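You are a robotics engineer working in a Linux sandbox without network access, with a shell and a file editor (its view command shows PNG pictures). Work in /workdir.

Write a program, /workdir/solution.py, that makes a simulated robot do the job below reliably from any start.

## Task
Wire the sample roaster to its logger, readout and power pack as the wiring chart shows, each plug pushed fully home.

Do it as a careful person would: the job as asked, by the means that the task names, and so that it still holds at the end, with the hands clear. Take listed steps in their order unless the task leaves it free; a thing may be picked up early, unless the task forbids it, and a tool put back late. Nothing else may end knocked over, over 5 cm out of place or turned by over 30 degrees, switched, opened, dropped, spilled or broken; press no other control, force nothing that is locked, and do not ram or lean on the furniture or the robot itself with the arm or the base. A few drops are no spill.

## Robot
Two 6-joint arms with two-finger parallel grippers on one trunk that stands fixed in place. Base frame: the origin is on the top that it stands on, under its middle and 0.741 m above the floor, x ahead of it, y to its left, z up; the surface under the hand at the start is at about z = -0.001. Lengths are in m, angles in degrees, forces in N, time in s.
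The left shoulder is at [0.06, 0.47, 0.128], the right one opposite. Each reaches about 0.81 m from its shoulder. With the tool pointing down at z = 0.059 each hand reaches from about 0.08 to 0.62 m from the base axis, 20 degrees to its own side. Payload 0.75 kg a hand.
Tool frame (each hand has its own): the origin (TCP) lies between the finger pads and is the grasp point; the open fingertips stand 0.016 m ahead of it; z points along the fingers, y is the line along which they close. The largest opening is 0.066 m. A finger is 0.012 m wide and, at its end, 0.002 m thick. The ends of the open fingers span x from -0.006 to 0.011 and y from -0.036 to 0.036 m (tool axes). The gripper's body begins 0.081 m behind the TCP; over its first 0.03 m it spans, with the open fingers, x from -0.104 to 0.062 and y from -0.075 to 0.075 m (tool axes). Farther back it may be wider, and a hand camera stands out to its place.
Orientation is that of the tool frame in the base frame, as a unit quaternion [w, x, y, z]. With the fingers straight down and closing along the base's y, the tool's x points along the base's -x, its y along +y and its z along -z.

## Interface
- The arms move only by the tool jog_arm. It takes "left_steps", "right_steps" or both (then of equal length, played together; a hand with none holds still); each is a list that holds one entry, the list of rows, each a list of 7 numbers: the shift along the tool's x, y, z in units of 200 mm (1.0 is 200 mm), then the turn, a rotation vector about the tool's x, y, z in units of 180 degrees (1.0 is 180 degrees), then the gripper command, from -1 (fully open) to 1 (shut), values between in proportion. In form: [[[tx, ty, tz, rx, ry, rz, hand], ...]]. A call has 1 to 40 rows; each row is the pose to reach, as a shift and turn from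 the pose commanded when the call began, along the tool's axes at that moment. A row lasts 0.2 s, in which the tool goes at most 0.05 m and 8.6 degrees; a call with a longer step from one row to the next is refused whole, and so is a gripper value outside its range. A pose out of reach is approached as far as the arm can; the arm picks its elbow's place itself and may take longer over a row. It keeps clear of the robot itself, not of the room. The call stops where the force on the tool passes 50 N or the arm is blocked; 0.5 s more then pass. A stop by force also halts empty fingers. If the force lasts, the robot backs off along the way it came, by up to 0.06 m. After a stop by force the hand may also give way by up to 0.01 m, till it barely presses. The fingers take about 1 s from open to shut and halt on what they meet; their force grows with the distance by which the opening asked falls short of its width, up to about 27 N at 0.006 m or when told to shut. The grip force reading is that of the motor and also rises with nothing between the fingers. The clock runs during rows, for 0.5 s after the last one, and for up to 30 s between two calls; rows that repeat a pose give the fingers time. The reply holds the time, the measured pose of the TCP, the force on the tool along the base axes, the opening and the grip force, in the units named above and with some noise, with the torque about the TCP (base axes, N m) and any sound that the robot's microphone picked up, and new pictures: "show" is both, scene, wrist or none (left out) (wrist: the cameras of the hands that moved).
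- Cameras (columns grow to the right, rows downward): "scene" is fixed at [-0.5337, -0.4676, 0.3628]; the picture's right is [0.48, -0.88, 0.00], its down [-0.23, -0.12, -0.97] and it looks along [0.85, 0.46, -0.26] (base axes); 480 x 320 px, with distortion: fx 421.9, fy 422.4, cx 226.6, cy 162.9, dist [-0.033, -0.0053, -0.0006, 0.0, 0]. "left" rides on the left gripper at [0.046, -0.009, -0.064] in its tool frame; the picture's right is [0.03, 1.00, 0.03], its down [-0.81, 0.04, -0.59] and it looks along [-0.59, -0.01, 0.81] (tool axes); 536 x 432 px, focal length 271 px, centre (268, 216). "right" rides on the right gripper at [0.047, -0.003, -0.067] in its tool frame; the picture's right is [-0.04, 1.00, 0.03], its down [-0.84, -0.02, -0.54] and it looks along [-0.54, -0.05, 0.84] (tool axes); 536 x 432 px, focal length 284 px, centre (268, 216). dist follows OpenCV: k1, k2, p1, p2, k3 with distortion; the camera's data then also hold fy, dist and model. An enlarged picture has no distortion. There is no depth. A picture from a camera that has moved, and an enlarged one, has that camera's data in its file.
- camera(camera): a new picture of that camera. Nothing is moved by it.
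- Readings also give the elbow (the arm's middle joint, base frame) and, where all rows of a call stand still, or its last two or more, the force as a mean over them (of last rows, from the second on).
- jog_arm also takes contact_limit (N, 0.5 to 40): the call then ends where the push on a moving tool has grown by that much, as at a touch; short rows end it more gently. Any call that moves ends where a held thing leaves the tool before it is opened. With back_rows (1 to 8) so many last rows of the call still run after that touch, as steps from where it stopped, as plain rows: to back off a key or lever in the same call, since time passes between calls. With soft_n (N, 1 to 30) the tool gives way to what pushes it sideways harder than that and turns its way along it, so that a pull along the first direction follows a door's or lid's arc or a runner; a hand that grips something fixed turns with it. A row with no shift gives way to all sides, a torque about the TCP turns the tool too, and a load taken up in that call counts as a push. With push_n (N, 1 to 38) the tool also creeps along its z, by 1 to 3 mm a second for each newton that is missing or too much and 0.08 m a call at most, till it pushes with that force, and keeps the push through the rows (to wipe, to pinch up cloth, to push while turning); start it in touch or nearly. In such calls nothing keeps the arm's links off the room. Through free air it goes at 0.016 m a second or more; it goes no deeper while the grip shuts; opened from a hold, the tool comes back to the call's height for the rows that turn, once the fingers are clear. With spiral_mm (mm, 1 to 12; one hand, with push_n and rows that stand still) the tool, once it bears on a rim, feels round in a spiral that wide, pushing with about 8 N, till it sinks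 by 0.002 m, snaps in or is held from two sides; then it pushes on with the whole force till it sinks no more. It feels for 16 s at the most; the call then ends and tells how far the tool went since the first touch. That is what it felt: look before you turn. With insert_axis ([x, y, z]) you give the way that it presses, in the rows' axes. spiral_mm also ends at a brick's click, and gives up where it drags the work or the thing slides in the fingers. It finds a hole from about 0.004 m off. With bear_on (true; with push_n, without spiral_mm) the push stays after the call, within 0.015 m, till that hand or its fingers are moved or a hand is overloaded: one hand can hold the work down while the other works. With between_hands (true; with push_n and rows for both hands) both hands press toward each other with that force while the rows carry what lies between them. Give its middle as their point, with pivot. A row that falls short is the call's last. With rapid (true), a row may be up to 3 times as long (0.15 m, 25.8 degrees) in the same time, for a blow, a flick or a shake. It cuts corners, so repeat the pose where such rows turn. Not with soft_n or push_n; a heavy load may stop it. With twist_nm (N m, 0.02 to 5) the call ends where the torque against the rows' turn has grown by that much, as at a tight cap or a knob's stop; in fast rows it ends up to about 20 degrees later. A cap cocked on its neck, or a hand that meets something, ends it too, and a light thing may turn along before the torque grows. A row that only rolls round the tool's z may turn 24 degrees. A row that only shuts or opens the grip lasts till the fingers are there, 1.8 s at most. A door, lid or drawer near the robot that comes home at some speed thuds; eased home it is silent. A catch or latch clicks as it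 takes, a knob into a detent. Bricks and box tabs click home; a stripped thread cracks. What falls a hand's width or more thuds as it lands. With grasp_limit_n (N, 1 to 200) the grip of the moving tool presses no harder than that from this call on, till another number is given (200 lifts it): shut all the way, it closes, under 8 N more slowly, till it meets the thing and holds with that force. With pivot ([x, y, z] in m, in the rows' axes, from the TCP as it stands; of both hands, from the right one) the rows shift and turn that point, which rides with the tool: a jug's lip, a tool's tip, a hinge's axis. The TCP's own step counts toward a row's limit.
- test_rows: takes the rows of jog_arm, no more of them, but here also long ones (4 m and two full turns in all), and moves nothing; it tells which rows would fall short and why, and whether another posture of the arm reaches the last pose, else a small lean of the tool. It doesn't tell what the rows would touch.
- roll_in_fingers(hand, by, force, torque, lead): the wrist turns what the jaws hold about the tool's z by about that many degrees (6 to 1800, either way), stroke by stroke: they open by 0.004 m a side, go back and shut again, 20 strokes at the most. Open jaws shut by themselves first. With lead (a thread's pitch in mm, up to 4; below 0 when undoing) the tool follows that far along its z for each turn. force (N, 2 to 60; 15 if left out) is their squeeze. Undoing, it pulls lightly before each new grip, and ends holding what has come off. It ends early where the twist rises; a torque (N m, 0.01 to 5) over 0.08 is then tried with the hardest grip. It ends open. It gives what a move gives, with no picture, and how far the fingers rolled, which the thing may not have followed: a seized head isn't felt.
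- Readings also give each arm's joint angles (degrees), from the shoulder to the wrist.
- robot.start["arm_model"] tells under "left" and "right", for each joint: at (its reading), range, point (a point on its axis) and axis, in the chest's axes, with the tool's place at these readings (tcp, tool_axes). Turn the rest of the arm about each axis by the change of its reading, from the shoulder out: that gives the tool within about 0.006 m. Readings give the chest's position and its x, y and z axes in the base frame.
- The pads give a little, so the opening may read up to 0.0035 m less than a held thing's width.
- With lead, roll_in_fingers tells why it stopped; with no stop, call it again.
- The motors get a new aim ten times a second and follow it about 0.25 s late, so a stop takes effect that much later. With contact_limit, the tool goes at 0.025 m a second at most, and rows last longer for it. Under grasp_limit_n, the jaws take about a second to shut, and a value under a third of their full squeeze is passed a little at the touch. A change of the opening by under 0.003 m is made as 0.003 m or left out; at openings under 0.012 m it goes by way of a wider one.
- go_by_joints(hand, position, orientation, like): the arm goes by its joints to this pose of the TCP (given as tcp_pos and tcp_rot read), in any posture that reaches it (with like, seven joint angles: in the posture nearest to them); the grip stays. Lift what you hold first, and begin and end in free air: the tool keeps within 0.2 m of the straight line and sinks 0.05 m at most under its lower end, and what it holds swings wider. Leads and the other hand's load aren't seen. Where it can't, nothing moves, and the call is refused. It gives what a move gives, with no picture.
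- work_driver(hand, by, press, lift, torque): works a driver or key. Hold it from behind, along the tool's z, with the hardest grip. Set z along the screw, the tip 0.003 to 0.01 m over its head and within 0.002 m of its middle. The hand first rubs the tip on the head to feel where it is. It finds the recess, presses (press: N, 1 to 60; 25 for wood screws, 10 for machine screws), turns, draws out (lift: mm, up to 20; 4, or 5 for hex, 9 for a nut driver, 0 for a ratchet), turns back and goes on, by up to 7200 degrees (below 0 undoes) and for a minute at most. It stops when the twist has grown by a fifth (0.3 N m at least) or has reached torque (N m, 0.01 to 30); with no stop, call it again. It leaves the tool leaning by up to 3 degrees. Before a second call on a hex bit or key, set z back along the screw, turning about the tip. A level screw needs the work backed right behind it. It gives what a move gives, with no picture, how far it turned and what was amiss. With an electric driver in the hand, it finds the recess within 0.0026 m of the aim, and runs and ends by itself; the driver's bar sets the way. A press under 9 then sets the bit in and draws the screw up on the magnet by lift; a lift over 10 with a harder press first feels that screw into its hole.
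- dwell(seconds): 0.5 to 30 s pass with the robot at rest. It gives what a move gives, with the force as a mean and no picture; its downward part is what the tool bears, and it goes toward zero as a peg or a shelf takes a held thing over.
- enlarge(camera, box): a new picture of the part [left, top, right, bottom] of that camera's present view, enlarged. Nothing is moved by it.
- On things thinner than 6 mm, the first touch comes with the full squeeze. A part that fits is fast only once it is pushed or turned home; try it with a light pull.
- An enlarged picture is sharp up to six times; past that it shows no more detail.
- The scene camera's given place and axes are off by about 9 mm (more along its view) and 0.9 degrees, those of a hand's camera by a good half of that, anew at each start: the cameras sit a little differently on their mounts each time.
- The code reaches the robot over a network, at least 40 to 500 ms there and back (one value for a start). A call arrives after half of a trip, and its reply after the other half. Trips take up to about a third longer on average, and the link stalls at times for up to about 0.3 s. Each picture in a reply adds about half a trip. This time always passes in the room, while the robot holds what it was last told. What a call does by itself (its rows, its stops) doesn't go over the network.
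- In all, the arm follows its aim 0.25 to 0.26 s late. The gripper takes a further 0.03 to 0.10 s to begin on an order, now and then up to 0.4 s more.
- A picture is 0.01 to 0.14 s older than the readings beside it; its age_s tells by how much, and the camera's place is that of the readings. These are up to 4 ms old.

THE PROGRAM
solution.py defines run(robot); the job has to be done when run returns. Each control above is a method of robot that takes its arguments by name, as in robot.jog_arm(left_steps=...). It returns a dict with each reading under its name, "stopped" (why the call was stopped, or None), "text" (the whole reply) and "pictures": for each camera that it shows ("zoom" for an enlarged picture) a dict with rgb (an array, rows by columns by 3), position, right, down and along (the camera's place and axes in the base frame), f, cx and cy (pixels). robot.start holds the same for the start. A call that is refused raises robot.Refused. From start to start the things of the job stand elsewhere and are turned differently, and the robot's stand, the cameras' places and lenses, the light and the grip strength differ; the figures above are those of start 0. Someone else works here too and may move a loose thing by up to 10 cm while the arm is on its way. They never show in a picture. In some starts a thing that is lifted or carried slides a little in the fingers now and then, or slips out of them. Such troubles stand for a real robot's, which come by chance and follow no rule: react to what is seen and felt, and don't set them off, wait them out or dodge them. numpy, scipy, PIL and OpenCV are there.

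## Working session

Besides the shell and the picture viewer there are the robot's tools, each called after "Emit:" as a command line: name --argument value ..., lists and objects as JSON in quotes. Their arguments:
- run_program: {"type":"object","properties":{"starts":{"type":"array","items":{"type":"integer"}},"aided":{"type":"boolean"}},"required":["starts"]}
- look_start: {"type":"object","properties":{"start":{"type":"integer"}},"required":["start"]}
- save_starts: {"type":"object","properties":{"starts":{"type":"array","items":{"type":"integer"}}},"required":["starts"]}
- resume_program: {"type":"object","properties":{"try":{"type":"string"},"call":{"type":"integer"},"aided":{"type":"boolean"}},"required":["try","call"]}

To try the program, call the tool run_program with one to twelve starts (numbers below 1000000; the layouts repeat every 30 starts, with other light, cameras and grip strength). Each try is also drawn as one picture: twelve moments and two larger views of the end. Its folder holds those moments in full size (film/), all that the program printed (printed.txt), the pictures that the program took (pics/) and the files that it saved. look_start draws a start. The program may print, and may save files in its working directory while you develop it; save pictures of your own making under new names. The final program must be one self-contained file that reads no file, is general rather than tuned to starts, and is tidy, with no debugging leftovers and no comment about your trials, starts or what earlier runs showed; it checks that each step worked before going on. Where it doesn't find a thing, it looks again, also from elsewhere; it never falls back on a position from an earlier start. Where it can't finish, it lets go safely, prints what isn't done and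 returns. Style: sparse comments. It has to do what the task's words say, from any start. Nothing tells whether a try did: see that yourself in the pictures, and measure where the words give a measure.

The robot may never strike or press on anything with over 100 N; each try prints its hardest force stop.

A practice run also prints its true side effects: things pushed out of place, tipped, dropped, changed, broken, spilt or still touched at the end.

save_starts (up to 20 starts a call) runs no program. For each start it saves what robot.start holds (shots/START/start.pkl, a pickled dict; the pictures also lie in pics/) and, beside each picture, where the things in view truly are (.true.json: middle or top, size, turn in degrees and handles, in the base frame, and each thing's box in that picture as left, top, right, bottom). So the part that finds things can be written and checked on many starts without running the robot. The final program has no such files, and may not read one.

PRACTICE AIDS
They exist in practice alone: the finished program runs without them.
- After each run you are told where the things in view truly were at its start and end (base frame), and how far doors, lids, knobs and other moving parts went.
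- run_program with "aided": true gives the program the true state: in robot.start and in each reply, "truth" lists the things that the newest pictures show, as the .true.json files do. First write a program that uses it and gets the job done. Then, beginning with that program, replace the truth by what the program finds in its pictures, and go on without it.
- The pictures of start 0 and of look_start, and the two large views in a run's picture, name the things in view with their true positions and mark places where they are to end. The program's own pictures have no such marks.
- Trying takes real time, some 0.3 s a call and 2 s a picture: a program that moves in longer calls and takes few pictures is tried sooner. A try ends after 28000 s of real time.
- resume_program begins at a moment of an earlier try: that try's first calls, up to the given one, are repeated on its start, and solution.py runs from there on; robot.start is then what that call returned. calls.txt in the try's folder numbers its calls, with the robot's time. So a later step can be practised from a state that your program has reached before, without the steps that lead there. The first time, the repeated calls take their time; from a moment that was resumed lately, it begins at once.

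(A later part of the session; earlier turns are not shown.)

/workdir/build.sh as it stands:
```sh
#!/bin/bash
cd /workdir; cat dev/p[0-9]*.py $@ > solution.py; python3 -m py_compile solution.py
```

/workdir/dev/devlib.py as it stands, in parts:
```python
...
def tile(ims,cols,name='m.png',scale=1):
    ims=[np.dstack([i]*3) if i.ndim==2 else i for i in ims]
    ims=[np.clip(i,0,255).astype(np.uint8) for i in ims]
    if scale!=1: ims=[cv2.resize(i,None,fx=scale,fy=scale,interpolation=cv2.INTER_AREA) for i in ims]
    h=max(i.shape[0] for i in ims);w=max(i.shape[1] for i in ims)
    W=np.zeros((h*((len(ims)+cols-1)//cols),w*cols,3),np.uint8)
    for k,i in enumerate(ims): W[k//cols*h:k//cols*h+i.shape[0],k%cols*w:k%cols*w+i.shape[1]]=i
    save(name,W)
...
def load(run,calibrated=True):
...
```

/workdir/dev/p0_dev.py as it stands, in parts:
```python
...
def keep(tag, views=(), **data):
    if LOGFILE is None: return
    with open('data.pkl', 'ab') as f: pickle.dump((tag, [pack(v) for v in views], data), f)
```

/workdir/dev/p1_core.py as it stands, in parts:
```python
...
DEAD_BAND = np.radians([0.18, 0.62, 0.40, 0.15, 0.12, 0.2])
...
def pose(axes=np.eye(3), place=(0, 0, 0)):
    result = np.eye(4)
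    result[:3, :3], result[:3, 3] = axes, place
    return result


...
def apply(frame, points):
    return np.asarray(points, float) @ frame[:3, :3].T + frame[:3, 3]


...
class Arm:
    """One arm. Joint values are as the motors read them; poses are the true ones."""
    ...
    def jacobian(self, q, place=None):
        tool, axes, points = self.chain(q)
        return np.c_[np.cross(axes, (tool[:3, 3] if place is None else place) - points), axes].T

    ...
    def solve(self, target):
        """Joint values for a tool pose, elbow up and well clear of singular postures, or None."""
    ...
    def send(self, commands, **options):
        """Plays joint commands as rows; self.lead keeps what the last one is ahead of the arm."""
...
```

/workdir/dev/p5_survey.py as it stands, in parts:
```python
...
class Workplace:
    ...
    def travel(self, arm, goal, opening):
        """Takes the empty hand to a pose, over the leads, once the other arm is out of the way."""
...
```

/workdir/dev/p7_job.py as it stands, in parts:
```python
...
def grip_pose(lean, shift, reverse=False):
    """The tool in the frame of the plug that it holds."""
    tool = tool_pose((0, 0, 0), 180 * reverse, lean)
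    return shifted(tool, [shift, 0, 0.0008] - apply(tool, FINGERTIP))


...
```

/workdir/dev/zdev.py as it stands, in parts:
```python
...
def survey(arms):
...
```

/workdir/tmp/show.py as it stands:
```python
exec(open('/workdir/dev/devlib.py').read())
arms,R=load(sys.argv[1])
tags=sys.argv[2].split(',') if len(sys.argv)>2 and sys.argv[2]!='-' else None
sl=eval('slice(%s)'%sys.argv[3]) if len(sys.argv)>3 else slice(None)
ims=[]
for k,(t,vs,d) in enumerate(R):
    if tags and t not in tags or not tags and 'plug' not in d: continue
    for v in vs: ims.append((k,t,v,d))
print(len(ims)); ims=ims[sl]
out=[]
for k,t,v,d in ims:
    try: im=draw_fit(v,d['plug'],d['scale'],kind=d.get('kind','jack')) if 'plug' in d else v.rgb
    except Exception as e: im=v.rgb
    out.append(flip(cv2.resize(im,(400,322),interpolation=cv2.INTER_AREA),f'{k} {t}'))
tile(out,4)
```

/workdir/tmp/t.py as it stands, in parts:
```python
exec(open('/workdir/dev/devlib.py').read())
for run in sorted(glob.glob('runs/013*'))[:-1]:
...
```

```bash
cd /workdir && awk '/\[ 173\] == next blue 6/,/\[ 256\]/' runs/014_start128/log.txt | cut -c8-120 | tr -s ' ' | tr '\n' ';' | sed 's/; before/\nbefore/g; s/; held/\nheld/g'; echo; echo; awk '/\[ 264\] == next red 4/,/\[ 382\]/' runs/014_start128/log.txt | cut -c8-120 | tr -s ' ' | tr '\n' ';' | sed 's/; before/\nbefore/g; s/; held/\nheld/g'; echo; echo; awk '/\[ 355\] == next white 7/,/\[ 498\]/' runs/014_start120/log.txt | cut -c8-120 | tr -s ' '| tr '\n' ';' | sed 's/; before/\nbefore/g; s/; held/\nheld/g'
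```

```text
== next blue 6;inspect blue [ 0.3606 -0.0107 0.0077] 119 [0.92 0.76 0.76 0.61] d -0.123;grip 0.02 ('right', 30, 0, 0); hover [-0.7 -1.9 -0.1] [0.03 0. 1. ] 0.998 0.94 z 5.7; hover [-0.2 0.4 -0.5] [0.02 0. 1. ] 0.999 0.97 z 5.2; settle 0 0.6; settle 0 0.7; shut 0.7 -0.9
held [ 3.7 1.1 17.8] [-0.2 0.9 0.4] 0.98 1; sight [-0. 0.23 0.03]
before [-5.9 1.5 -1.5]; nudge [-3.5 -0.2 -0.2]; advance [ 0.1 2.8 -0.8]
before [-2.7 -3.6 -1. ]; nudge [-0.4 -0.3 0.8]; nudge [-0.8 -0.1 0.4]; advance [-0. 2.9 -1. ]
before [-1.5 0.9 0.8]; nudge [-4.2 1.6 -1.1]; nudge [-0.8 -1.6 -1.1]; nudge [-0.6 -1.2 -0.8]; nudge [-1.4 -0.1 -1.4]; advance [-0. 3.5 -0.8]
held [ 3.8 1.2 17.7] [ 0. 0.1 -0.2] 1.0 1; sight None
before [-6. 1. 0.6]; nudge [-1.3 0.8 1.1]; nudge [-0.5 0.3 0.6]; advance [0.7 1. 0.2]; press 5 [ 1.6 0.3 -0.1]
before [-3.6 0.6 0. ]; advance [-0.2 3.1 -0.9]
before [-2.7 -2.1 -1. ]; nudge [-3.3 -1.7 -0.6]; nudge [-0.9 -2.2 1.3]; nudge [-4.2 -2.5 -1.1]; nudge [-2.1 -0.8 0.3]; advance [0.1 5.1 0. ]
held [ 3.7 1.2 17.8] [ 0.1 -0. -0.2] 0.98 1; sight [-0. -0.19 -0.2 ]
before [-6.4 1.7 -2.6]; nudge [-0.9 -0.2 -2. ]; advance [ 0.1 0.9 -1.8]; press 5 [ 0.5 1.1 -0. ]
before [-4.2 -0.8 1. ]; nudge [-3.8 -0.5 1.1]; nudge [-2.8 -0.3 2. ]; advance [-0.1 3.1 1.6];!! trouble the blue plug does not go in;lay down [ 0.3807 -0.1159 0.008 ] 0;

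== next red 4;inspect red [ 0.3456 -0.1502 0.0083] -82 [1. 0.73 0.69 0.69] d -0.139;grip 0.01 ('left', 30, 0, 0); hover [ 1. 2.5 -1.6] [-0.02 0.01 1. ] 0.999 0.92 z 4.9; hover [ 0. 0.3 -0.1] [-0.02 0.01 1. ] 1.0 0.97 z 4.8; settle 0 0.7; settle 0 0.5; shut 0.5 -0.9
held [ 1.1 -0.9 15.9] [ 0.1 -0.3 -0.7] 1.0 1; sight [-0. 0.41 0.4 ]
before [-4.3 0.3 -1.8]; nudge [-2.1 -0.2 0.4]; advance [-0.3 -3.4 -0.1]
before [-3.1 4.5 -5.1]; nudge [-1.3 -1.9 1.3]; nudge [-2.9 0.2 2.9]; nudge [-1.3 -2.2 1.2]; nudge [-0.3 -2.6 -0.6]; nudge [-0.7 0.5 3.6]; advance [-0.5 -5.1 3.8]
before [-2.7 2.1 -2.7]; nudge [-0.5 0.2 -2. ]; nudge [ 0.5 -0.4 1.1]; nudge [-1.7 -0.6 -0.6]; nudge [-1.6 -1.5 2.2]; nudge [-0.9 -1.9 0.8]; advance [-0.1 -2.2 -0.7]
held [ 1.1 -0.8 16. ] [-0. -0.2 0.3] 1.0 1; sight [-0. -0.21 0.02]
before [-5.6 -1.7 5.1]; nudge [-0.1 -1.5 2.4]; nudge [-2.3 0.3 1.1]; advance [-0.2 -4.3 0.4]
before [-3.4 2.1 -1. ]; nudge [-1.2 0.7 0.4]; advance [ 0. -1.8 -0.5]
before [-2.9 -0.2 2.7]; nudge [-1.6 -3.3 2.4]; nudge [-0.6 -0.7 0.1]; advance [-0.4 -3.3 0.2]
held [ 0.9 -0.9 15.8] [0.7 1.5 0.1] 0.91 1; sight [-0. 0.03 0.05]
before [-5.6 -1. 1.3]; nudge [-0.7 -2.1 -1.2]; nudge [-2.2 1.5 -5.2]; nudge [-0.3 1.8 -2.2]; nudge [-1.4 -0. -1. ]; nudge [-1.2 -1.2 -0.9]; advance [-0.2 -2.6 -1.5]
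before [-1.7 0.7 5.6]; nudge [-3.1 -0.5 1.2]; nudge [-2. 1.1 1.7]; nudge [-1.6 -0.6 0.2]; nudge [-0.4 0.3 2.5]; nudge [-1.7 0.2 2.4]; advance [-0.2 -4.6 2.5];!! trouble the red plug does not go in;lay down [0.4044 0.0527 0.008 ] 0;

== next white 7; ~ 343.5 ['stops so far: 1'];inspect white [0.2236 0.0498 0.0037] 47 [0.96 0.84 0.77 0.67] d -0.172;grip 0.25 ('right', 30, 0, 0); ~ 349.2 ['stops so far: 1']; hover [0.2 0.7 0.4] [-0.02 0.01 1. ] 1.006 0.91 z 6.2; ~ 350.7 ['stops so far: 1']; hover [ 0.1 0. -0.2] [-0.02 0.03 1. ] 1.006 0.93 z 6.0; settle 0 0.9; ~ 352.4 ['stops so far: 1']; settle 0 1.1; ~ 353.8 ['stops so far: 1']; shut 1.1 -0.5; ~ 359.6 ['stops so far: 1']
held [ 3.4 -0.7 15.4] [-1.4 0. 1.1] 1.0 1; sight [0. 0. 0.1]; ~ 361.3 ['stops so far: 1']
before [-5.3 1.1 -1.6]; ~ 362.3 ['stops so far: 1']; nudge [-0.6 0.2 -1. ]; ~ 363.3 ['stops so far: 1']; nudge [0.4 1.9 0.1]; ~ 364.2 ['stops so far: 1']; nudge [-0.6 0. -0.5]; ~ 365.2 ['stops so far: 1']; advance [ 1. 0.7 -0.5]; ~ 366.8 ['stops so far: 1']; ~ 367.5 ['stops so far: 1']; press 5 [ 1.5 1. -1. ]; ~ 368.7 ['stops so far: 1']
before [-3.3 -1.5 -1.1]; ~ 369.7 ['stops so far: 1']; nudge [-3.3 -1. -0.2]; ~ 370.7 ['stops so far: 1']; nudge [-2.1 1.8 0.3]; ~ 371.8 ['stops so far: 1']; nudge [ 0. 0.2 -0.5]; ~ 372.7 ['stops so far: 1']; advance [ 0.7 0.3 -0.6]; ~ 374.3 ['stops so far: 1']; ~ 375.0 ['stops so far: 1']; press 5 [ 1.6 0.8 -0.7]; ~ 376.2 ['stops so far: 1']
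before [-2.5 0. -0.9]; ~ 377.2 ['stops so far: 1']; advance [ 0.6 1.1 -1.7]; ~ 378.7 ['stops so far: 1']; ~ 379.5 ['stops so far: 1']; press 5 [ 0.6 1.3 -1.8]; ~ 381.1 ['stops so far: 1']
held [ 3.3 -0.8 15.8] [ 0.9 -0.5 -0.4] 1.0 1; sight None; ~ 382.7 ['stops so far: 1']
before [-7.2 1.3 0.1]; ~ 383.7 ['stops so far: 1']; nudge [-1.8 -0. 1.4]; ~ 384.8 ['stops so far: 1']; advance [1.1 0.3 0.9]; ~ 386.3 ['stops so far: 1']; ~ 387.1 ['stops so far: 1']; press 5 [ 2.2 0.5 -0.2]; ~ 388.3 ['stops so far: 1']
before [-3.1 -0.2 -0.1]; ~ 389.2 ['stops so far: 1']; nudge [-3.7 0.4 -0. ]; ~ 390.3 ['stops so far: 1']; advance [ 0.6 2.3 -0.2]; ~ 391.8 ['stops so far: 1']; ~ 392.6 ['stops so far: 1']; press 5 [ 0.7 2.3 -0.5]; ~ 393.8 ['stops so far: 1']
before [-1.7 -1.6 0.1]; ~ 394.7 ['stops so far: 1']; nudge [-1.3 -3.1 0.3]; ~ 395.7 ['stops so far: 1']; nudge [-1.9 0.5 -0.3]; ~ 396.7 ['stops so far: 1']; nudge [-2.1 -2.2 -0.6]; ~ 397.7 ['stops so far: 1']; nudge [-0.5 -1.7 0.7]; ~ 398.7 ['stops so far: 1']; nudge [-1.8 -1.3 -0.3]; ~ 399.7 ['stops so far: 1']; advance [ 0.8 -0.7 -0.4]; ~ 401.2 ['stops so far: 1']; ~ 402.0 ['stops so far: 1']; press 5 [ 2.7 -0.2 -0. ]; ~ 403.8 ['stops so far: 1']
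held [ 3.5 -0.6 15.1] [-0.1 0.7 -0.5] 1.0 1; sight [0. 0.03 0.13]; ~ 405.4 ['stops so far: 1']
before [-6.2 2.2 -2.1]; ~ 406.4 ['stops so far: 1']; nudge [-0.4 0.2 -2.2]; ~ 407.4 ['stops so far: 1']; advance [ 0.7 0.5 -2.1]; ~ 408.9 ['stops so far: 1']; ~ 409.7 ['stops so far: 1']; press 5 [ 0.8 0.5 -2.1]; ~ 410.9 ['stops so far: 1']
before [-2.3 -0.1 1.9]; ~ 411.8 ['stops so far: 1']; advance [0.6 1. 1.4]; ~ 413.4 ['stops so far: 1']; ~ 414.1 ['stops so far: 1']; press 5 [1. 0.9 0.5];!! trouble the white plug does not go in; ~ 415.9 ['stops so far: 1'];
```

```bash
cd /workdir && python3 tmp/show.py 128 held 0,12
```

```text
57
```

View /workdir/tmp/m.png

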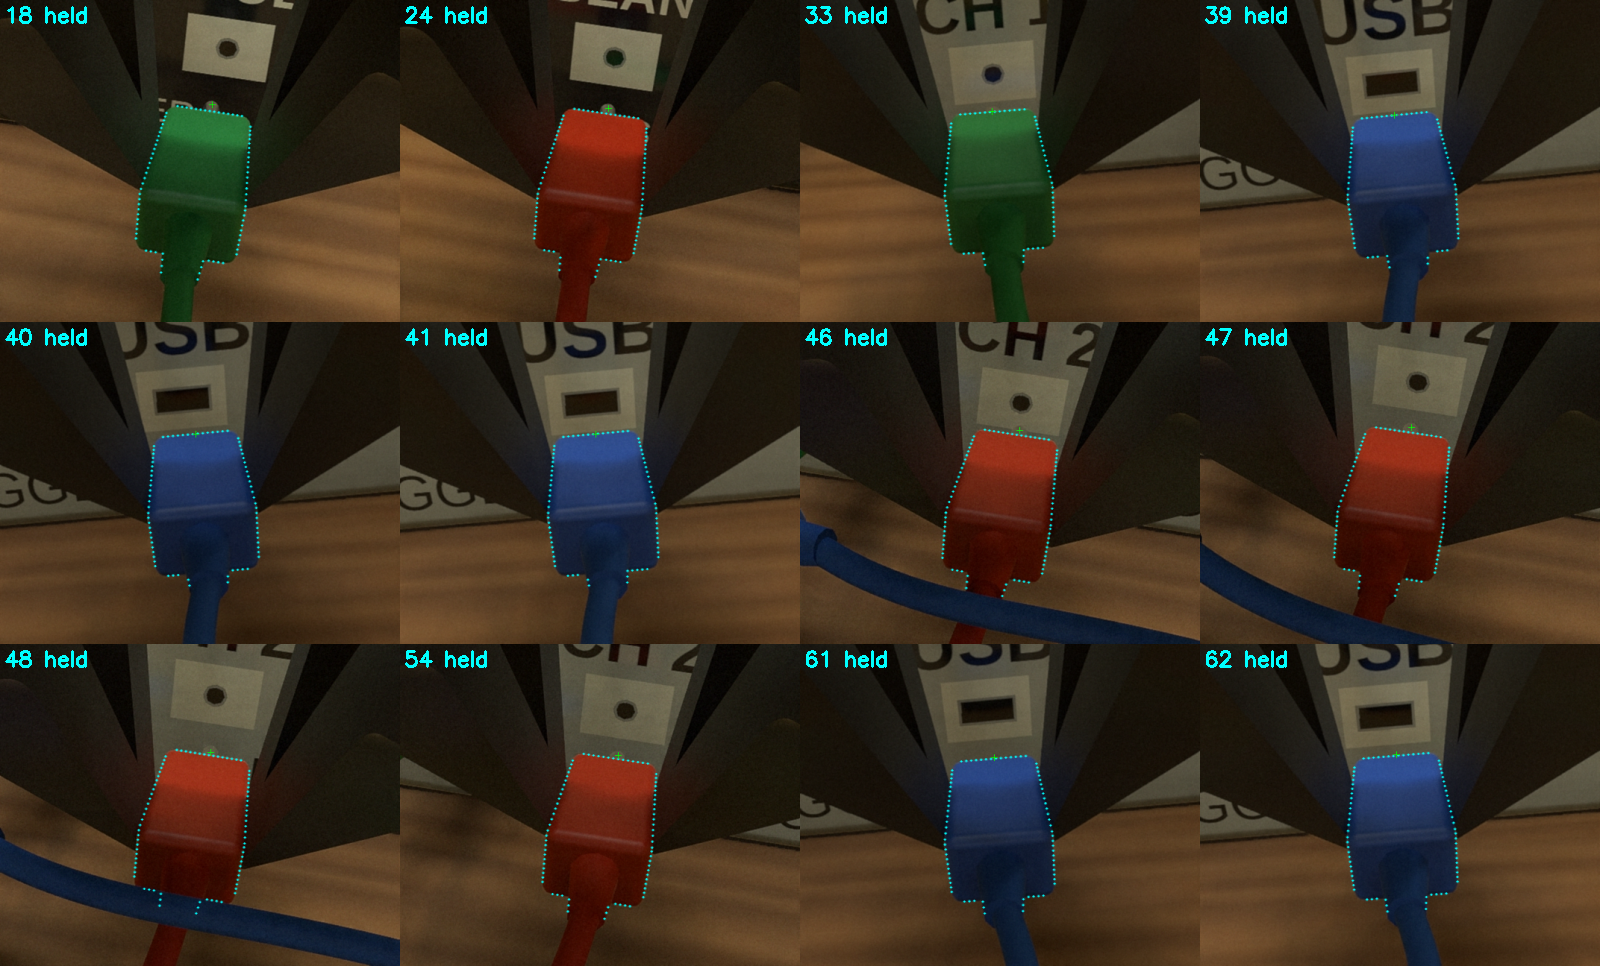

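```bash
cd /workdir && head -c 600 runs/014_start128/calls.txt; cat > dev/main_f.py <<'EOF'


def run(robot):
    arms = [Arm(robot, name) for name in ('left', 'right')]
    work, views = survey(arms)
    rng = np.random.default_rng(1)
    for arm, k in ((arms[1], 6), (arms[0], 4), (arms[0], 0), (arms[1], 9)):
        s = work.sockets[k]
        tool = s.frame @ pose(place=[-0.05, 0, 0.012]) @ grip_pose(30, 0)
        if arm.solve(tool) is None: continue
        work.travel(arm, tool, 0.02)
        q0 = arm.solve(tool)
        tip = apply(s.frame, [-0.023, 0, 0.012])
        J = arm.jacobian(q0 + arm.offset, tip)
        Ji = np.linalg.inv(J)[:, :3] @ s.frame[:3, :3]
        rec = []
        def do(tag, cmds):
            r = arm.send([q0 + c for c in cmds])
            rec.append((tag, np.array(cmds), arm.q - q0, r[arm.name + '_force'], r[arm.name + '_ft_torque']))
        for n in range(6):
            do('rep', [Ji @ [x, 0, 0] for x in (-0.01, -0.02, -0.02, -0.015, -0.01, -0.005, 0, 0)])
        for n in range(8):
            a = rng.uniform(-0.002, 0.002, 2)
            do('shift', [Ji @ [x, *a] for x in (-0.01, -0.02, -0.02, -0.015, -0.01, -0.005, 0, 0)])
        sg = np.sign(Ji[:, 0])
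        for n in range(8):
            a = Ji @ [0, *rng.uniform(-0.002, 0.002, 2)]
            back = -sg * (4 * DEAD_BAND + np.radians(0.5))
            do('uni', [a + back * x for x in (0.5, 1, 1, 0.66, 0.33, 0, 0)])
        if k in (6, 4):
            for x in np.r_[np.arange(0, 3, 0.25), np.arange(3, -3, -0.25), np.arange(-3, 3.01, 0.25)]:
                do('sweep', [DEAD_BAND * x])
        keep('fric', rec=rec, name=arm.name, k=k, J=s.frame[:3, :3].T @ J[:3], JJ=arm.jacobian(q0 + arm.offset), q0=q0)
EOF
./build.sh dev/main_f.py dev/zdev.py
```

```text
1 3.4 s jog_arm
2 5.5 s jog_arm
3 14.1 s jog_arm
4 14.2 s camera
5 14.6 s enlarge
6 19.0 s jog_arm
7 19.1 s enlarge
8 20.7 s jog_arm
9 20.8 s enlarge
10 22.4 s jog_arm
11 24.0 s jog_arm
12 25.7 s jog_arm
13 33.6 s jog_arm
14 34.8 s jog_arm
15 36.3 s jog_arm
16 44.4 s jog_arm
17 44.5 s camera
18 45.0 s enlarge
19 49.6 s jog_arm
20 49.7 s enlarge
21 51.2 s jog_arm
22 51.4 s enlarge
23 52.5 s jog_arm
24 54.0 s jog_arm
25 55.4 s jog_arm
26 59.5 s jog_arm
27 59.6 s enlarge
28 61.4 s jog_arm
29 62.5 s jog_arm
30 63.6 s jog_arm
31 65.2 s jog_arm
32 66.0 s jog_arm
33 68.0 s jog_arm
34 68.9 s jog_arm
3
```

Emit:
run_program --starts '[128,121,124]' --aided true

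```text
start 128: the program ran to its end; ended at 326 s after 218 calls; force stops 0; side effects: none; picture: runs/015_start128/film.png
truly, at the start (base frame, m): red lead middle [0.345, 0.034, 0.001]; red plug middle [0.348, 0.254, 0.005], turned -17.0 degrees; red plug middle [0.344, -0.182, 0.005], turned 146.0 degrees; yellow lead middle [0.237, -0.003, 0.001]; yellow plug middle [0.276, 0.224, 0.005], turned -22.0 degrees; yellow plug middle [0.159, -0.212, 0.005], turned 146.0 degrees; green lead middle [0.447, 0.04, 0.001]; green plug middle [0.406, 0.21, 0.005], turned 54.0 degrees; green plug middle [0.432, -0.152, 0.005], turned 180.0 degrees; blue lead middle [0.404, -0.177, 0.001]; blue plug middle [0.399, -0.008, 0.005], turned 1.0 degrees; blue plug middle [0.343, -0.322, 0.005], turned 130.0 degrees; white lead middle [0.275, -0.112, 0.001]; white plug middle [0.269, 0.084, 0.005], turned 5.0 degrees; white plug middle [0.216, -0.297, 0.005], turned 155.0 degrees; tube cap middle [0.262, 0.327, 0.006], turned -64.0 degrees
truly, at the end (base frame, m): red lead middle [0.345, 0.034, 0.001]; red plug middle [0.348, 0.254, 0.005], turned -17.0 degrees; red plug middle [0.344, -0.182, 0.005], turned 146.0 degrees; yellow lead middle [0.237, -0.003, 0.001]; yellow plug middle [0.276, 0.224, 0.005], turned -22.0 degrees; yellow plug middle [0.159, -0.212, 0.005], turned 146.0 degrees; green lead middle [0.447, 0.04, 0.001]; green plug middle [0.406, 0.21, 0.005], turned 54.0 degrees; blue lead middle [0.404, -0.177, 0.001]; blue plug middle [0.399, -0.008, 0.005], turned 1.0 degrees; blue plug middle [0.343, -0.322, 0.005], turned 130.0 degrees; white lead middle [0.275, -0.112, 0.001]; white plug middle [0.269, 0.084, 0.005], turned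 5.0 degrees; white plug middle [0.216, -0.297, 0.005], turned 155.0 degrees; tube cap middle [0.215, 0.426, 0.006], turned -74.0 degrees; tube cap middle [0.262, 0.327, 0.006], turned -64.0 degrees

start 121: the program ran to its end; ended at 340 s after 218 calls; force stops 0; side effects: none; picture: runs/015_start121/film.png
truly, at the start (base frame, m): red lead middle [0.313, 0.047, 0.002]; red plug middle [0.313, 0.279, 0.004], turned 17.0 degrees; red plug middle [0.317, -0.186, 0.005], turned -175.0 degrees; yellow lead middle [0.289, -0.048, -0.001]; yellow plug middle [0.224, 0.177, 0.003], turned 16.0 degrees; yellow plug middle [0.353, -0.274, 0.003], turned -164.0 degrees; green lead middle [0.314, 0.106, -0.001]; green plug middle [0.375, 0.271, 0.003], turned -47.0 degrees; green plug middle [0.352, -0.077, 0.003], turned -156.0 degrees; blue lead middle [0.463, -0.114, -0.001]; blue plug middle [0.455, 0.056, 0.003], turned -7.0 degrees; blue plug middle [0.439, -0.274, 0.003], turned 147.0 degrees; white lead middle [0.258, -0.111, -0.001]; white plug middle [0.218, 0.088, 0.003], turned -2.0 degrees; white plug middle [0.299, -0.309, 0.003], turned -166.0 degrees; wiring chart middle [0.655, -0.066, 0.154], turned -85.0 degrees
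truly, at the end (base frame, m): red lead middle [0.313, 0.047, 0.002]; red plug middle [0.313, 0.279, 0.004], turned 17.0 degrees; red plug middle [0.317, -0.186, 0.005], turned -175.0 degrees; yellow lead middle [0.289, -0.048, -0.001]; yellow plug middle [0.224, 0.177, 0.003], turned 16.0 degrees; yellow plug middle [0.353, -0.274, 0.003], turned -164.0 degrees; green lead middle [0.314, 0.106, -0.001]; green plug middle [0.375, 0.271, 0.003], turned -47.0 degrees; green plug middle [0.352, -0.077, 0.003], turned -156.0 degrees; blue lead middle [0.463, -0.114, -0.001]; blue plug middle [0.455, 0.056, 0.003], turned -7.0 degrees; blue plug middle [0.439, -0.274, 0.003], turned 147.0 degrees; white lead middle [0.258, -0.111, -0.001]; white plug middle [0.218, 0.088, 0.003], turned -2.0 degrees; white plug middle [0.299, -0.309, 0.003], turned -166.0 degrees; tube cap middle [0.306, 0.457, 0.004], turned -125.0 degrees

start 124: the program ran to its end; ended at 287 s after 194 calls; force stops 0; side effects: none; picture: runs/015_start124/film.png
truly, at the start (base frame, m): red lead middle [0.324, 0.035, -0.002]; red plug middle [0.414, 0.245, 0.001], turned -11.0 degrees; yellow lead middle [0.156, -0.027, -0.003]; yellow plug middle [0.285, 0.144, 0.001], turned -7.0 degrees; yellow plug middle [0.029, -0.183, 0.001], turned -165.0 degrees; green lead middle [0.315, -0.024, -0.002]; green plug middle [0.339, 0.167, 0.001], turned -7.0 degrees; green plug middle [0.285, -0.215, 0.001], turned 170.0 degrees; blue lead middle [0.224, -0.237, -0.001]; blue plug middle [0.252, -0.07, 0.006], turned -3.0 degrees; white lead middle [0.237, -0.109, -0.002]; white plug middle [0.245, 0.083, 0.001], turned 21.0 degrees; wiring chart middle [0.522, -0.255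, 0.164], turned -102.0 degrees; tube cap middle [0.242, 0.298, 0.002], turned -149.0 degrees; tube cap middle [0.309, 0.342, 0.002], turned -101.0 degrees; tube cap middle [0.418, 0.341, 0.002], turned -150.0 degrees
truly, at the end (base frame, m): red lead middle [0.324, 0.035, -0.002]; red plug middle [0.414, 0.245, 0.001], turned -11.0 degrees; red plug middle [0.212, -0.165, 0.002], turned 154.0 degrees; yellow lead middle [0.156, -0.027, -0.003]; yellow plug middle [0.285, 0.144, 0.001], turned -7.0 degrees; yellow plug middle [0.029, -0.183, 0.001], turned -165.0 degrees; green lead middle [0.315, -0.024, -0.002]; green plug middle [0.339, 0.167, 0.001], turned -7.0 degrees; green plug middle [0.285, -0.215, 0.001], turned 170.0 degrees; blue lead middle [0.224, -0.237, -0.001]; blue plug middle [0.252, -0.07, 0.006], turned -3.0 degrees; blue plug middle [0.175, -0.4, 0.001], turned 168.0 degrees; white lead middle [0.237, -0.109, -0.002]; white plug middle [0.245, 0.083, 0.001], turned 21.0 degrees; white plug middle [0.163, -0.275, 0.001], turned 115.0 degrees; wiring chart middle [0.522, -0.255, 0.164], turned -102.0 degrees
```

```bash
cd /workdir && cat > tmp/fr.py <<'EOF'
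exec(open('/workdir/dev/devlib.py').read())
ims=[]
for st in (128,121,124):
    arms,R=load(f'/workdir/runs/015_start{st}')
    for t,v,d in R:
        if t!='fric': continue
        J=d['J']; print(st,d['name'],d['k'],'q',np.degrees(d['q0']).round())
        for tag in ('rep','shift','uni'):
            E=np.array([r[2]-r[1][-1] for r in d['rec'] if r[0]==tag])
            P=E@J.T*1000
            print('  ',tag,'tip mean',P[1:].mean(0).round(1),'sd',P[1:].std(0).round(2),' joint mean',np.degrees(E[1:].mean(0)).round(2),'sd',np.degrees(E[1:].std(0)).round(3))
        S=[r for r in d['rec'] if r[0]=='sweep']
        if S:
            C=np.degrees([r[1][-1] for r in S]);Q=np.degrees([r[2] for r in S])
            for j in range(6):
                im=np.full((220,260,3),255,np.uint8);sc=100/(3*np.degrees(DEAD_BAND[j]))
                cv2.line(im,(0,110),(260,110),(200,200,200))
                for i in range(len(C)):
                    cv2.circle(im,(5+i*4,int(110-(C[i,j]-Q[i,j])*sc)),2,(255,0,0),-1)
                cv2.putText(im,f"{st}{d['name'][0]} j{j} +-{3*np.degrees(DEAD_BAND[j]):.2f}",(2,12),0,.45,(0,0,0))
                ims.append(im)
tile(ims,6)
EOF
python3 tmp/fr.py
```

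```text
128 right 6 q [ 52.  24.  94. -32.  49.  74.]
   rep tip mean [-2.8  0.1  0.9] sd [0.31 0.42 0.48]  joint mean [ 0.37 -0.3   0.34 -0.26  0.22  0.62] sd [0.044 0.062 0.057 0.038 0.055 0.114]
   shift tip mean [-3.4 -0.6  0.5] sd [0.38 0.61 0.43]  joint mean [ 0.41 -0.36  0.51 -0.36  0.25  0.82] sd [0.049 0.086 0.122 0.053 0.071 0.102]
   uni tip mean [-2.8  0.4  0.4] sd [0.45 0.48 0.44]  joint mean [ 0.32 -0.29  0.41 -0.14  0.01  0.43] sd [0.062 0.092 0.143 0.153 0.102 0.203]
128 left 4 q [ 62.  52.  44. -25.  71.  68.]
   rep tip mean [-2.4 -0.8  1. ] sd [0.21 0.33 0.24]  joint mean [ 0.23 -0.36  0.52 -0.04 -0.2   0.29] sd [0.014 0.186 0.369 0.024 0.218 0.064]
   shift tip mean [-2. -1.  1.] sd [0.52 0.45 0.57]  joint mean [ 0.23 -0.11  0.05 -0.06  0.1   0.25] sd [0.046 0.298 0.568 0.017 0.361 0.098]
   uni tip mean [-2.3 -0.9  1.4] sd [0.44 0.52 0.42]  joint mean [ 0.25 -0.11 -0.07 -0.03  0.3   0.22] sd [0.047 0.196 0.365 0.155 0.234 0.182]
128 left 0 q [ 41.  11. 115. -32.  36.  67.]
   rep tip mean [-2.9  0.7  1.2] sd [0.38 0.21 0.13]  joint mean [ 0.14 -0.68  0.77 -0.08 -0.33  0.4 ] sd [0.071 0.052 0.106 0.131 0.096 0.211]
   shift tip mean [-3.3  0.1  1.3] sd [0.28 0.57 0.39]  joint mean [ 0.27 -0.67  0.77 -0.2  -0.27  0.6 ] sd [0.09  0.048 0.094 0.089 0.071 0.151]
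   uni tip mean [-3.6  0.9  1.4] sd [0.38 0.33 0.3 ]  joint mean [ 0.26 -0.78  0.95 -0.43 -0.31  0.68] sd [0.084 0.103 0.178 0.28  0.202 0.368]
128 right 9 q [ 10.  -1. 132. -14.  22.  25.]
   rep tip mean [-4.1  2.8 -0.1] sd [0.38 0.41 0.54]  joint mean [ 0.47 -0.54  0.54  0.35  0.25  0.11] sd [0.033 0.096 0.09  0.184 0.111 0.273]
   shift tip mean [-4.   3.2  0.1] sd [0.44 0.52 0.31]  joint mean [ 0.44 -0.6   0.65  0.57 -0.03 -0.23] sd [0.092 0.109 0.112 0.159 0.169 0.25 ]
   uni tip mean [-4.1  3.2 -0.1] sd [0.24 0.41 0.63]  joint mean [ 0.44 -0.57  0.6   0.62  0.1  -0.51] sd [0.063 0.136 0.088 0.207 0.139 0.268]
121 right 6 q [ 60.  40.  67. -27.  57.  71.]
   rep tip mean [-2.6 -0.7  1.4] sd [0.31 0.37 0.21]  joint mean [ 0.2  -0.31  0.2   0.1   0.47  0.1 ] sd [0.051 0.027 0.067 0.012 0.059 0.042]
   shift tip mean [-2.  -0.7  1.1] sd [0.24 0.22 0.34]  joint mean [ 0.14 -0.23  0.11  0.12  0.45  0.04] sd [0.029 0.038 0.095 0.024 0.065 0.054]
   uni tip mean [-2.4 -0.5  1.6] sd [0.63 0.66 0.33]  joint mean [ 0.18 -0.42  0.43 -0.02  0.15 -0.01] sd [0.085 0.135 0.292 0.136 0.17  0.2  ]
121 left 4 q [ 57.  29.  87. -30.  54.  81.]
   rep tip mean [-1.5  1.1 -0.2] sd [0.4  0.3  0.26]  joint mean [ 0.15 -0.12  0.25 -0.12  0.2   0.58] sd [0.034 0.076 0.122 0.125 0.093 0.134]
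   shift tip mean [-1.3  1.1 -0.4] sd [0.19 0.29 0.5 ]  joint mean [ 0.14 -0.15  0.37 -0.2   0.    0.64] sd [0.024 0.041 0.118 0.038 0.105 0.052]
   uni tip mean [-1.2  1.8 -0.4] sd [0.71 0.65 0.45]  joint mean [ 0.09 -0.19  0.42 -0.19  0.06  0.69] sd [0.088 0.091 0.197 0.139 0.184 0.16 ]
121 left 0 q [ 28.  -4. 135. -34.  27.  65.]
   rep tip mean [-4.1 -0.2  0.2] sd [0.57 0.49 0.44]  joint mean [ 0.21 -0.62  0.42  1.21  0.24 -0.61] sd [0.134 0.069 0.1   0.157 0.081 0.277]
   shift tip mean [-4.2 -0.2  1. ] sd [0.25 0.4  0.4 ]  joint mean [ 0.36 -0.79  0.65  0.29  0.09  0.07] sd [0.12  0.051 0.034 0.194 0.086 0.31 ]
   uni tip mean [-4.4 -0.9  0.3] sd [0.28 0.4  0.47]  joint mean [ 0.34 -0.71  0.71  0.45 -0.16 -0.22] sd [0.134 0.137 0.09  0.226 0.159 0.25 ]
121 right 9 q [ 30.   6. 123. -27.  25.  52.]
   rep tip mean [-3.3  0.7  1.2] sd [0.55 0.54 0.36]  joint mean [ 0.41 -0.52  0.35 -0.08  0.47  0.43] sd [0.099 0.037 0.111 0.1   0.092 0.224]
   shift tip mean [-3.2  1.   0.5] sd [0.4  0.45 0.35]  joint mean [ 0.43 -0.41  0.42 -0.29  0.25  0.72] sd [0.095 0.06  0.087 0.213 0.104 0.311]
   uni tip mean [-3.3  1.   0.7] sd [0.46 0.6  0.45]  joint mean [ 0.38 -0.53  0.59 -0.36 -0.03  0.58] sd [0.094 0.114 0.191 0.433 0.186 0.305]
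124 right 6 q [ 65.  13. 114. -40.  54.  99.]
   rep tip mean [-2.1 -2.6 -3. ] sd [0.38 0.23 0.35]  joint mean [ 0.12  0.16  0.28  0.38  0.22 -0.25] sd [0.036 0.09  0.054 0.113 0.112 0.069]
   shift tip mean [-2.7 -1.7 -1.5] sd [0.37 0.4  1.27]  joint mean [ 0.25 -0.05  0.26  0.36  0.22 -0.05] sd [0.053 0.205 0.108 0.049 0.079 0.105]
   uni tip mean [-2.3 -2.1 -0.2] sd [0.54 0.45 0.29]  joint mean [ 0.23 -0.25  0.33  0.24  0.24  0.31] sd [0.091 0.071 0.125 0.133 0.134 0.151]
124 left 4 q [ 72.  48.  53. -26.  65.  70.]
   rep tip mean [-0.7 -0.3  1.9] sd [0.52 0.28 0.3 ]  joint mean [ 0.05 -0.07 -0.27  0.16  0.37  0.03] sd [0.05  0.133 0.287 0.087 0.138 0.127]
   shift tip mean [-1.1  0.   2.2] sd [0.52 0.48 0.36]  joint mean [ 0.08 -0.23 -0.03  0.11  0.31  0.13] sd [0.053 0.132 0.259 0.031 0.117 0.09 ]
   uni tip mean [-1.  -0.1  2.4] sd [0.47 0.46 0.47]  joint mean [ 0.1  -0.25  0.01  0.    0.23  0.17] sd [0.058 0.107 0.158 0.113 0.08  0.148]
124 left 0 q [ 50.  11. 116. -33.  32.  65.]
   rep tip mean [-2.7 -1.2  2.3] sd [0.22 0.4  0.43]  joint mean [ 0.37 -0.64  0.57 -0.33 -0.2   0.87] sd [0.043 0.102 0.079 0.079 0.056 0.126]
   shift tip mean [-2.8 -1.3  2.6] sd [0.38 0.46 0.44]  joint mean [ 0.39 -0.69  0.6  -0.34 -0.2   0.88] sd [0.072 0.072 0.1   0.081 0.099 0.121]
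   uni tip mean [-2.8 -1.1  2.1] sd [0.44 0.45 0.41]  joint mean [ 0.24 -0.69  0.65 -0.04 -0.39  0.36] sd [0.07  0.115 0.105 0.092 0.103 0.244]
```

View /workdir/tmp/m.png

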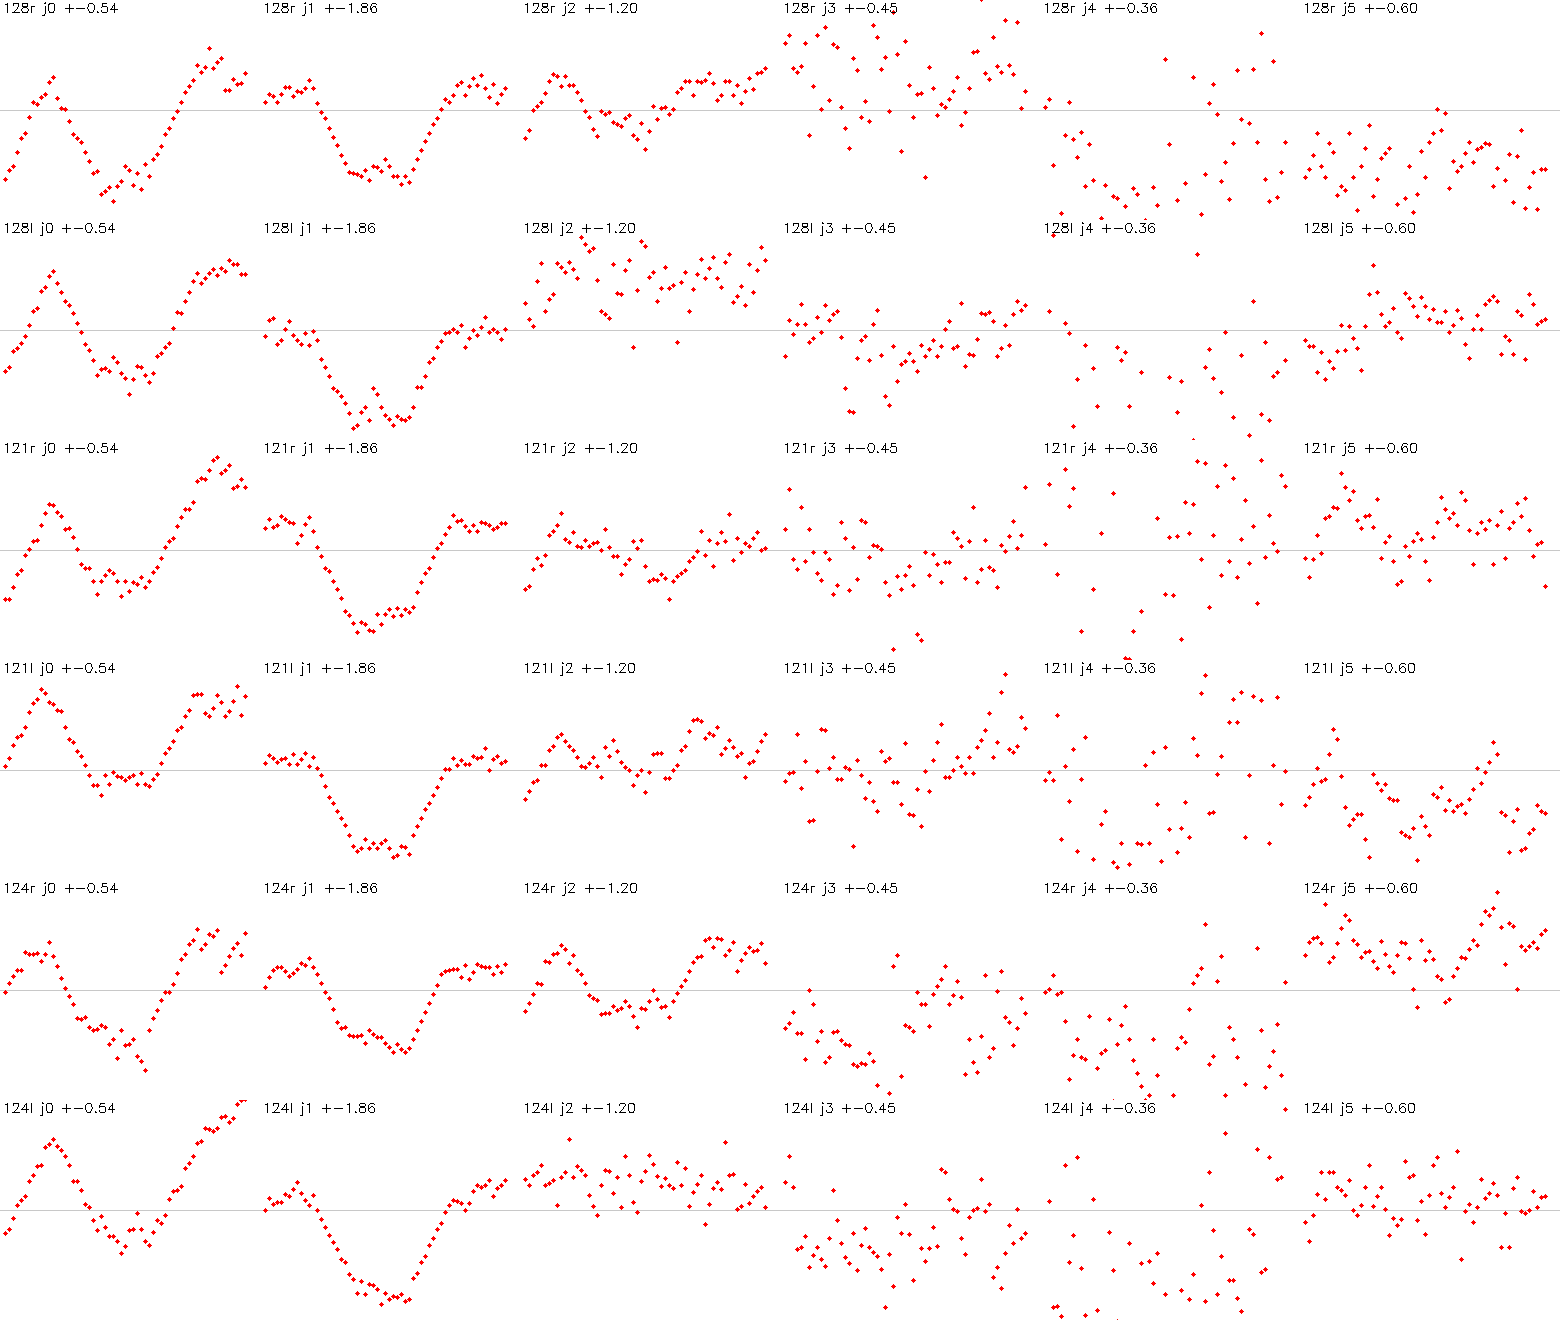

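```bash
cd /workdir
awk '/\[ 159\] == next red 4/,/\[ 285\]/' runs/014_start123/log.txt | grep -v nudge | cut -c1-150; ls runs/014_start123/film runs/014_start123/pics | tail -30; python3 tmp/show.py /workdir/runs/014_start123 top,inspect,hover,held,seated -12,None
```

```text
[ 159] == next red 4
[ 165] inspect red [ 0.325  -0.089  -0.0029] -90 [0.99 0.77 0.78 0.66] d -0.133
[ 165] grip 0.01 ('left', 30, 0, 0)
[ 168]   hover [0.  0.4 0.8] [-0.01  0.01  1.  ] 0.979 1.0 z 5.7
[ 170]   hover [ 0.  -0.5 -0.6] [-0.  0.  1.] 0.981 0.99 z 5.1
[ 170]     settle 0 0.6
[ 171]     settle 0 0.2
[ 172]   shut 0.2 -1.1
[ 189]   held [ 1.5 -0.2 15.2] [-0.1 -0.1  0.2] 0.98 1
[ 189]   sight [-0.    0.38 -0.16]
[ 194]     before [-6.  -0.3 -0.7]
[ 206]     advance [ 1.9 -1.   0.1]
[ 210]     press 5 [ 7.3  0.2 -0. ]
[ 214]    ~ 173.9 ['heard: snap']
[ 215]     press 18 [13.8  0.2  0.1]
[ 218]   gap red -0.7 1.0 [ 0.7  0.  -0. ]
[ 218] == next blue 6
[ 224] inspect blue [ 0.317   0.0624 -0.0021] 132 [0.78 0.71 0.63 0.47] d -0.149
[ 224] grip 0.5 ('right', 30, -0.004, 0)
[ 228]   hover [-0.3  0.7  0.5] [-0.01  0.05  1.  ] 0.979 0.8 z 6.2
[ 230]   hover [-0.2  0.1 -0.3] [0.01 0.05 1.  ] 0.979 0.79 z 5.9
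[ 230]     settle 0 0.3
[ 233]     settle 0 1.2
[ 237]   shut 1.2 -1.1
[ 264]    ~ 206.9 ['stops so far: 1, the hardest at 54 N', 'stopped in row 33 (right hand): the force on the tool passed its limit at 54 N (the readin
[ 264] !! trouble the right arm did not get where it was sent (stopped in row 33 (right hand): the force on the tool passed its limit at 54 N (the rea
[ 267]    ~ 207.9 ['stops so far: 1, the hardest at 54 N']
[ 267] lay down [ 0.384  -0.012  -0.0018] -3
[ 274]    ~ 210.4 ['stops so far: 1, the hardest at 54 N']
[ 278]    ~ 211.6 ['stops so far: 1, the hardest at 54 N']
[ 281]    ~ 213.0 ['stops so far: 1, the hardest at 54 N']
[ 281] == next blue 6
[ 285]    ~ 214.5 ['stops so far: 2, the hardest at 54 N', 'stopped in row 4 (right hand): the force on the tool passed its limit at 50 N (the reading
082_zoom.json
082_zoom.png
085_zoom.json
085_zoom.png
087_zoom.json
087_zoom.png
093_zoom.json
093_zoom.png
106_zoom.json
106_zoom.png
110_left.json
110_left.png
111_zoom.json
111_zoom.png
114_zoom.json
114_zoom.png
116_zoom.json
116_zoom.png
122_zoom.json
122_zoom.png
137_zoom.json
137_zoom.png
141_right.json
141_right.png
142_zoom.json
142_zoom.png
145_zoom.json
145_zoom.png
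147_zoom.json
147_zoom.png
36
```

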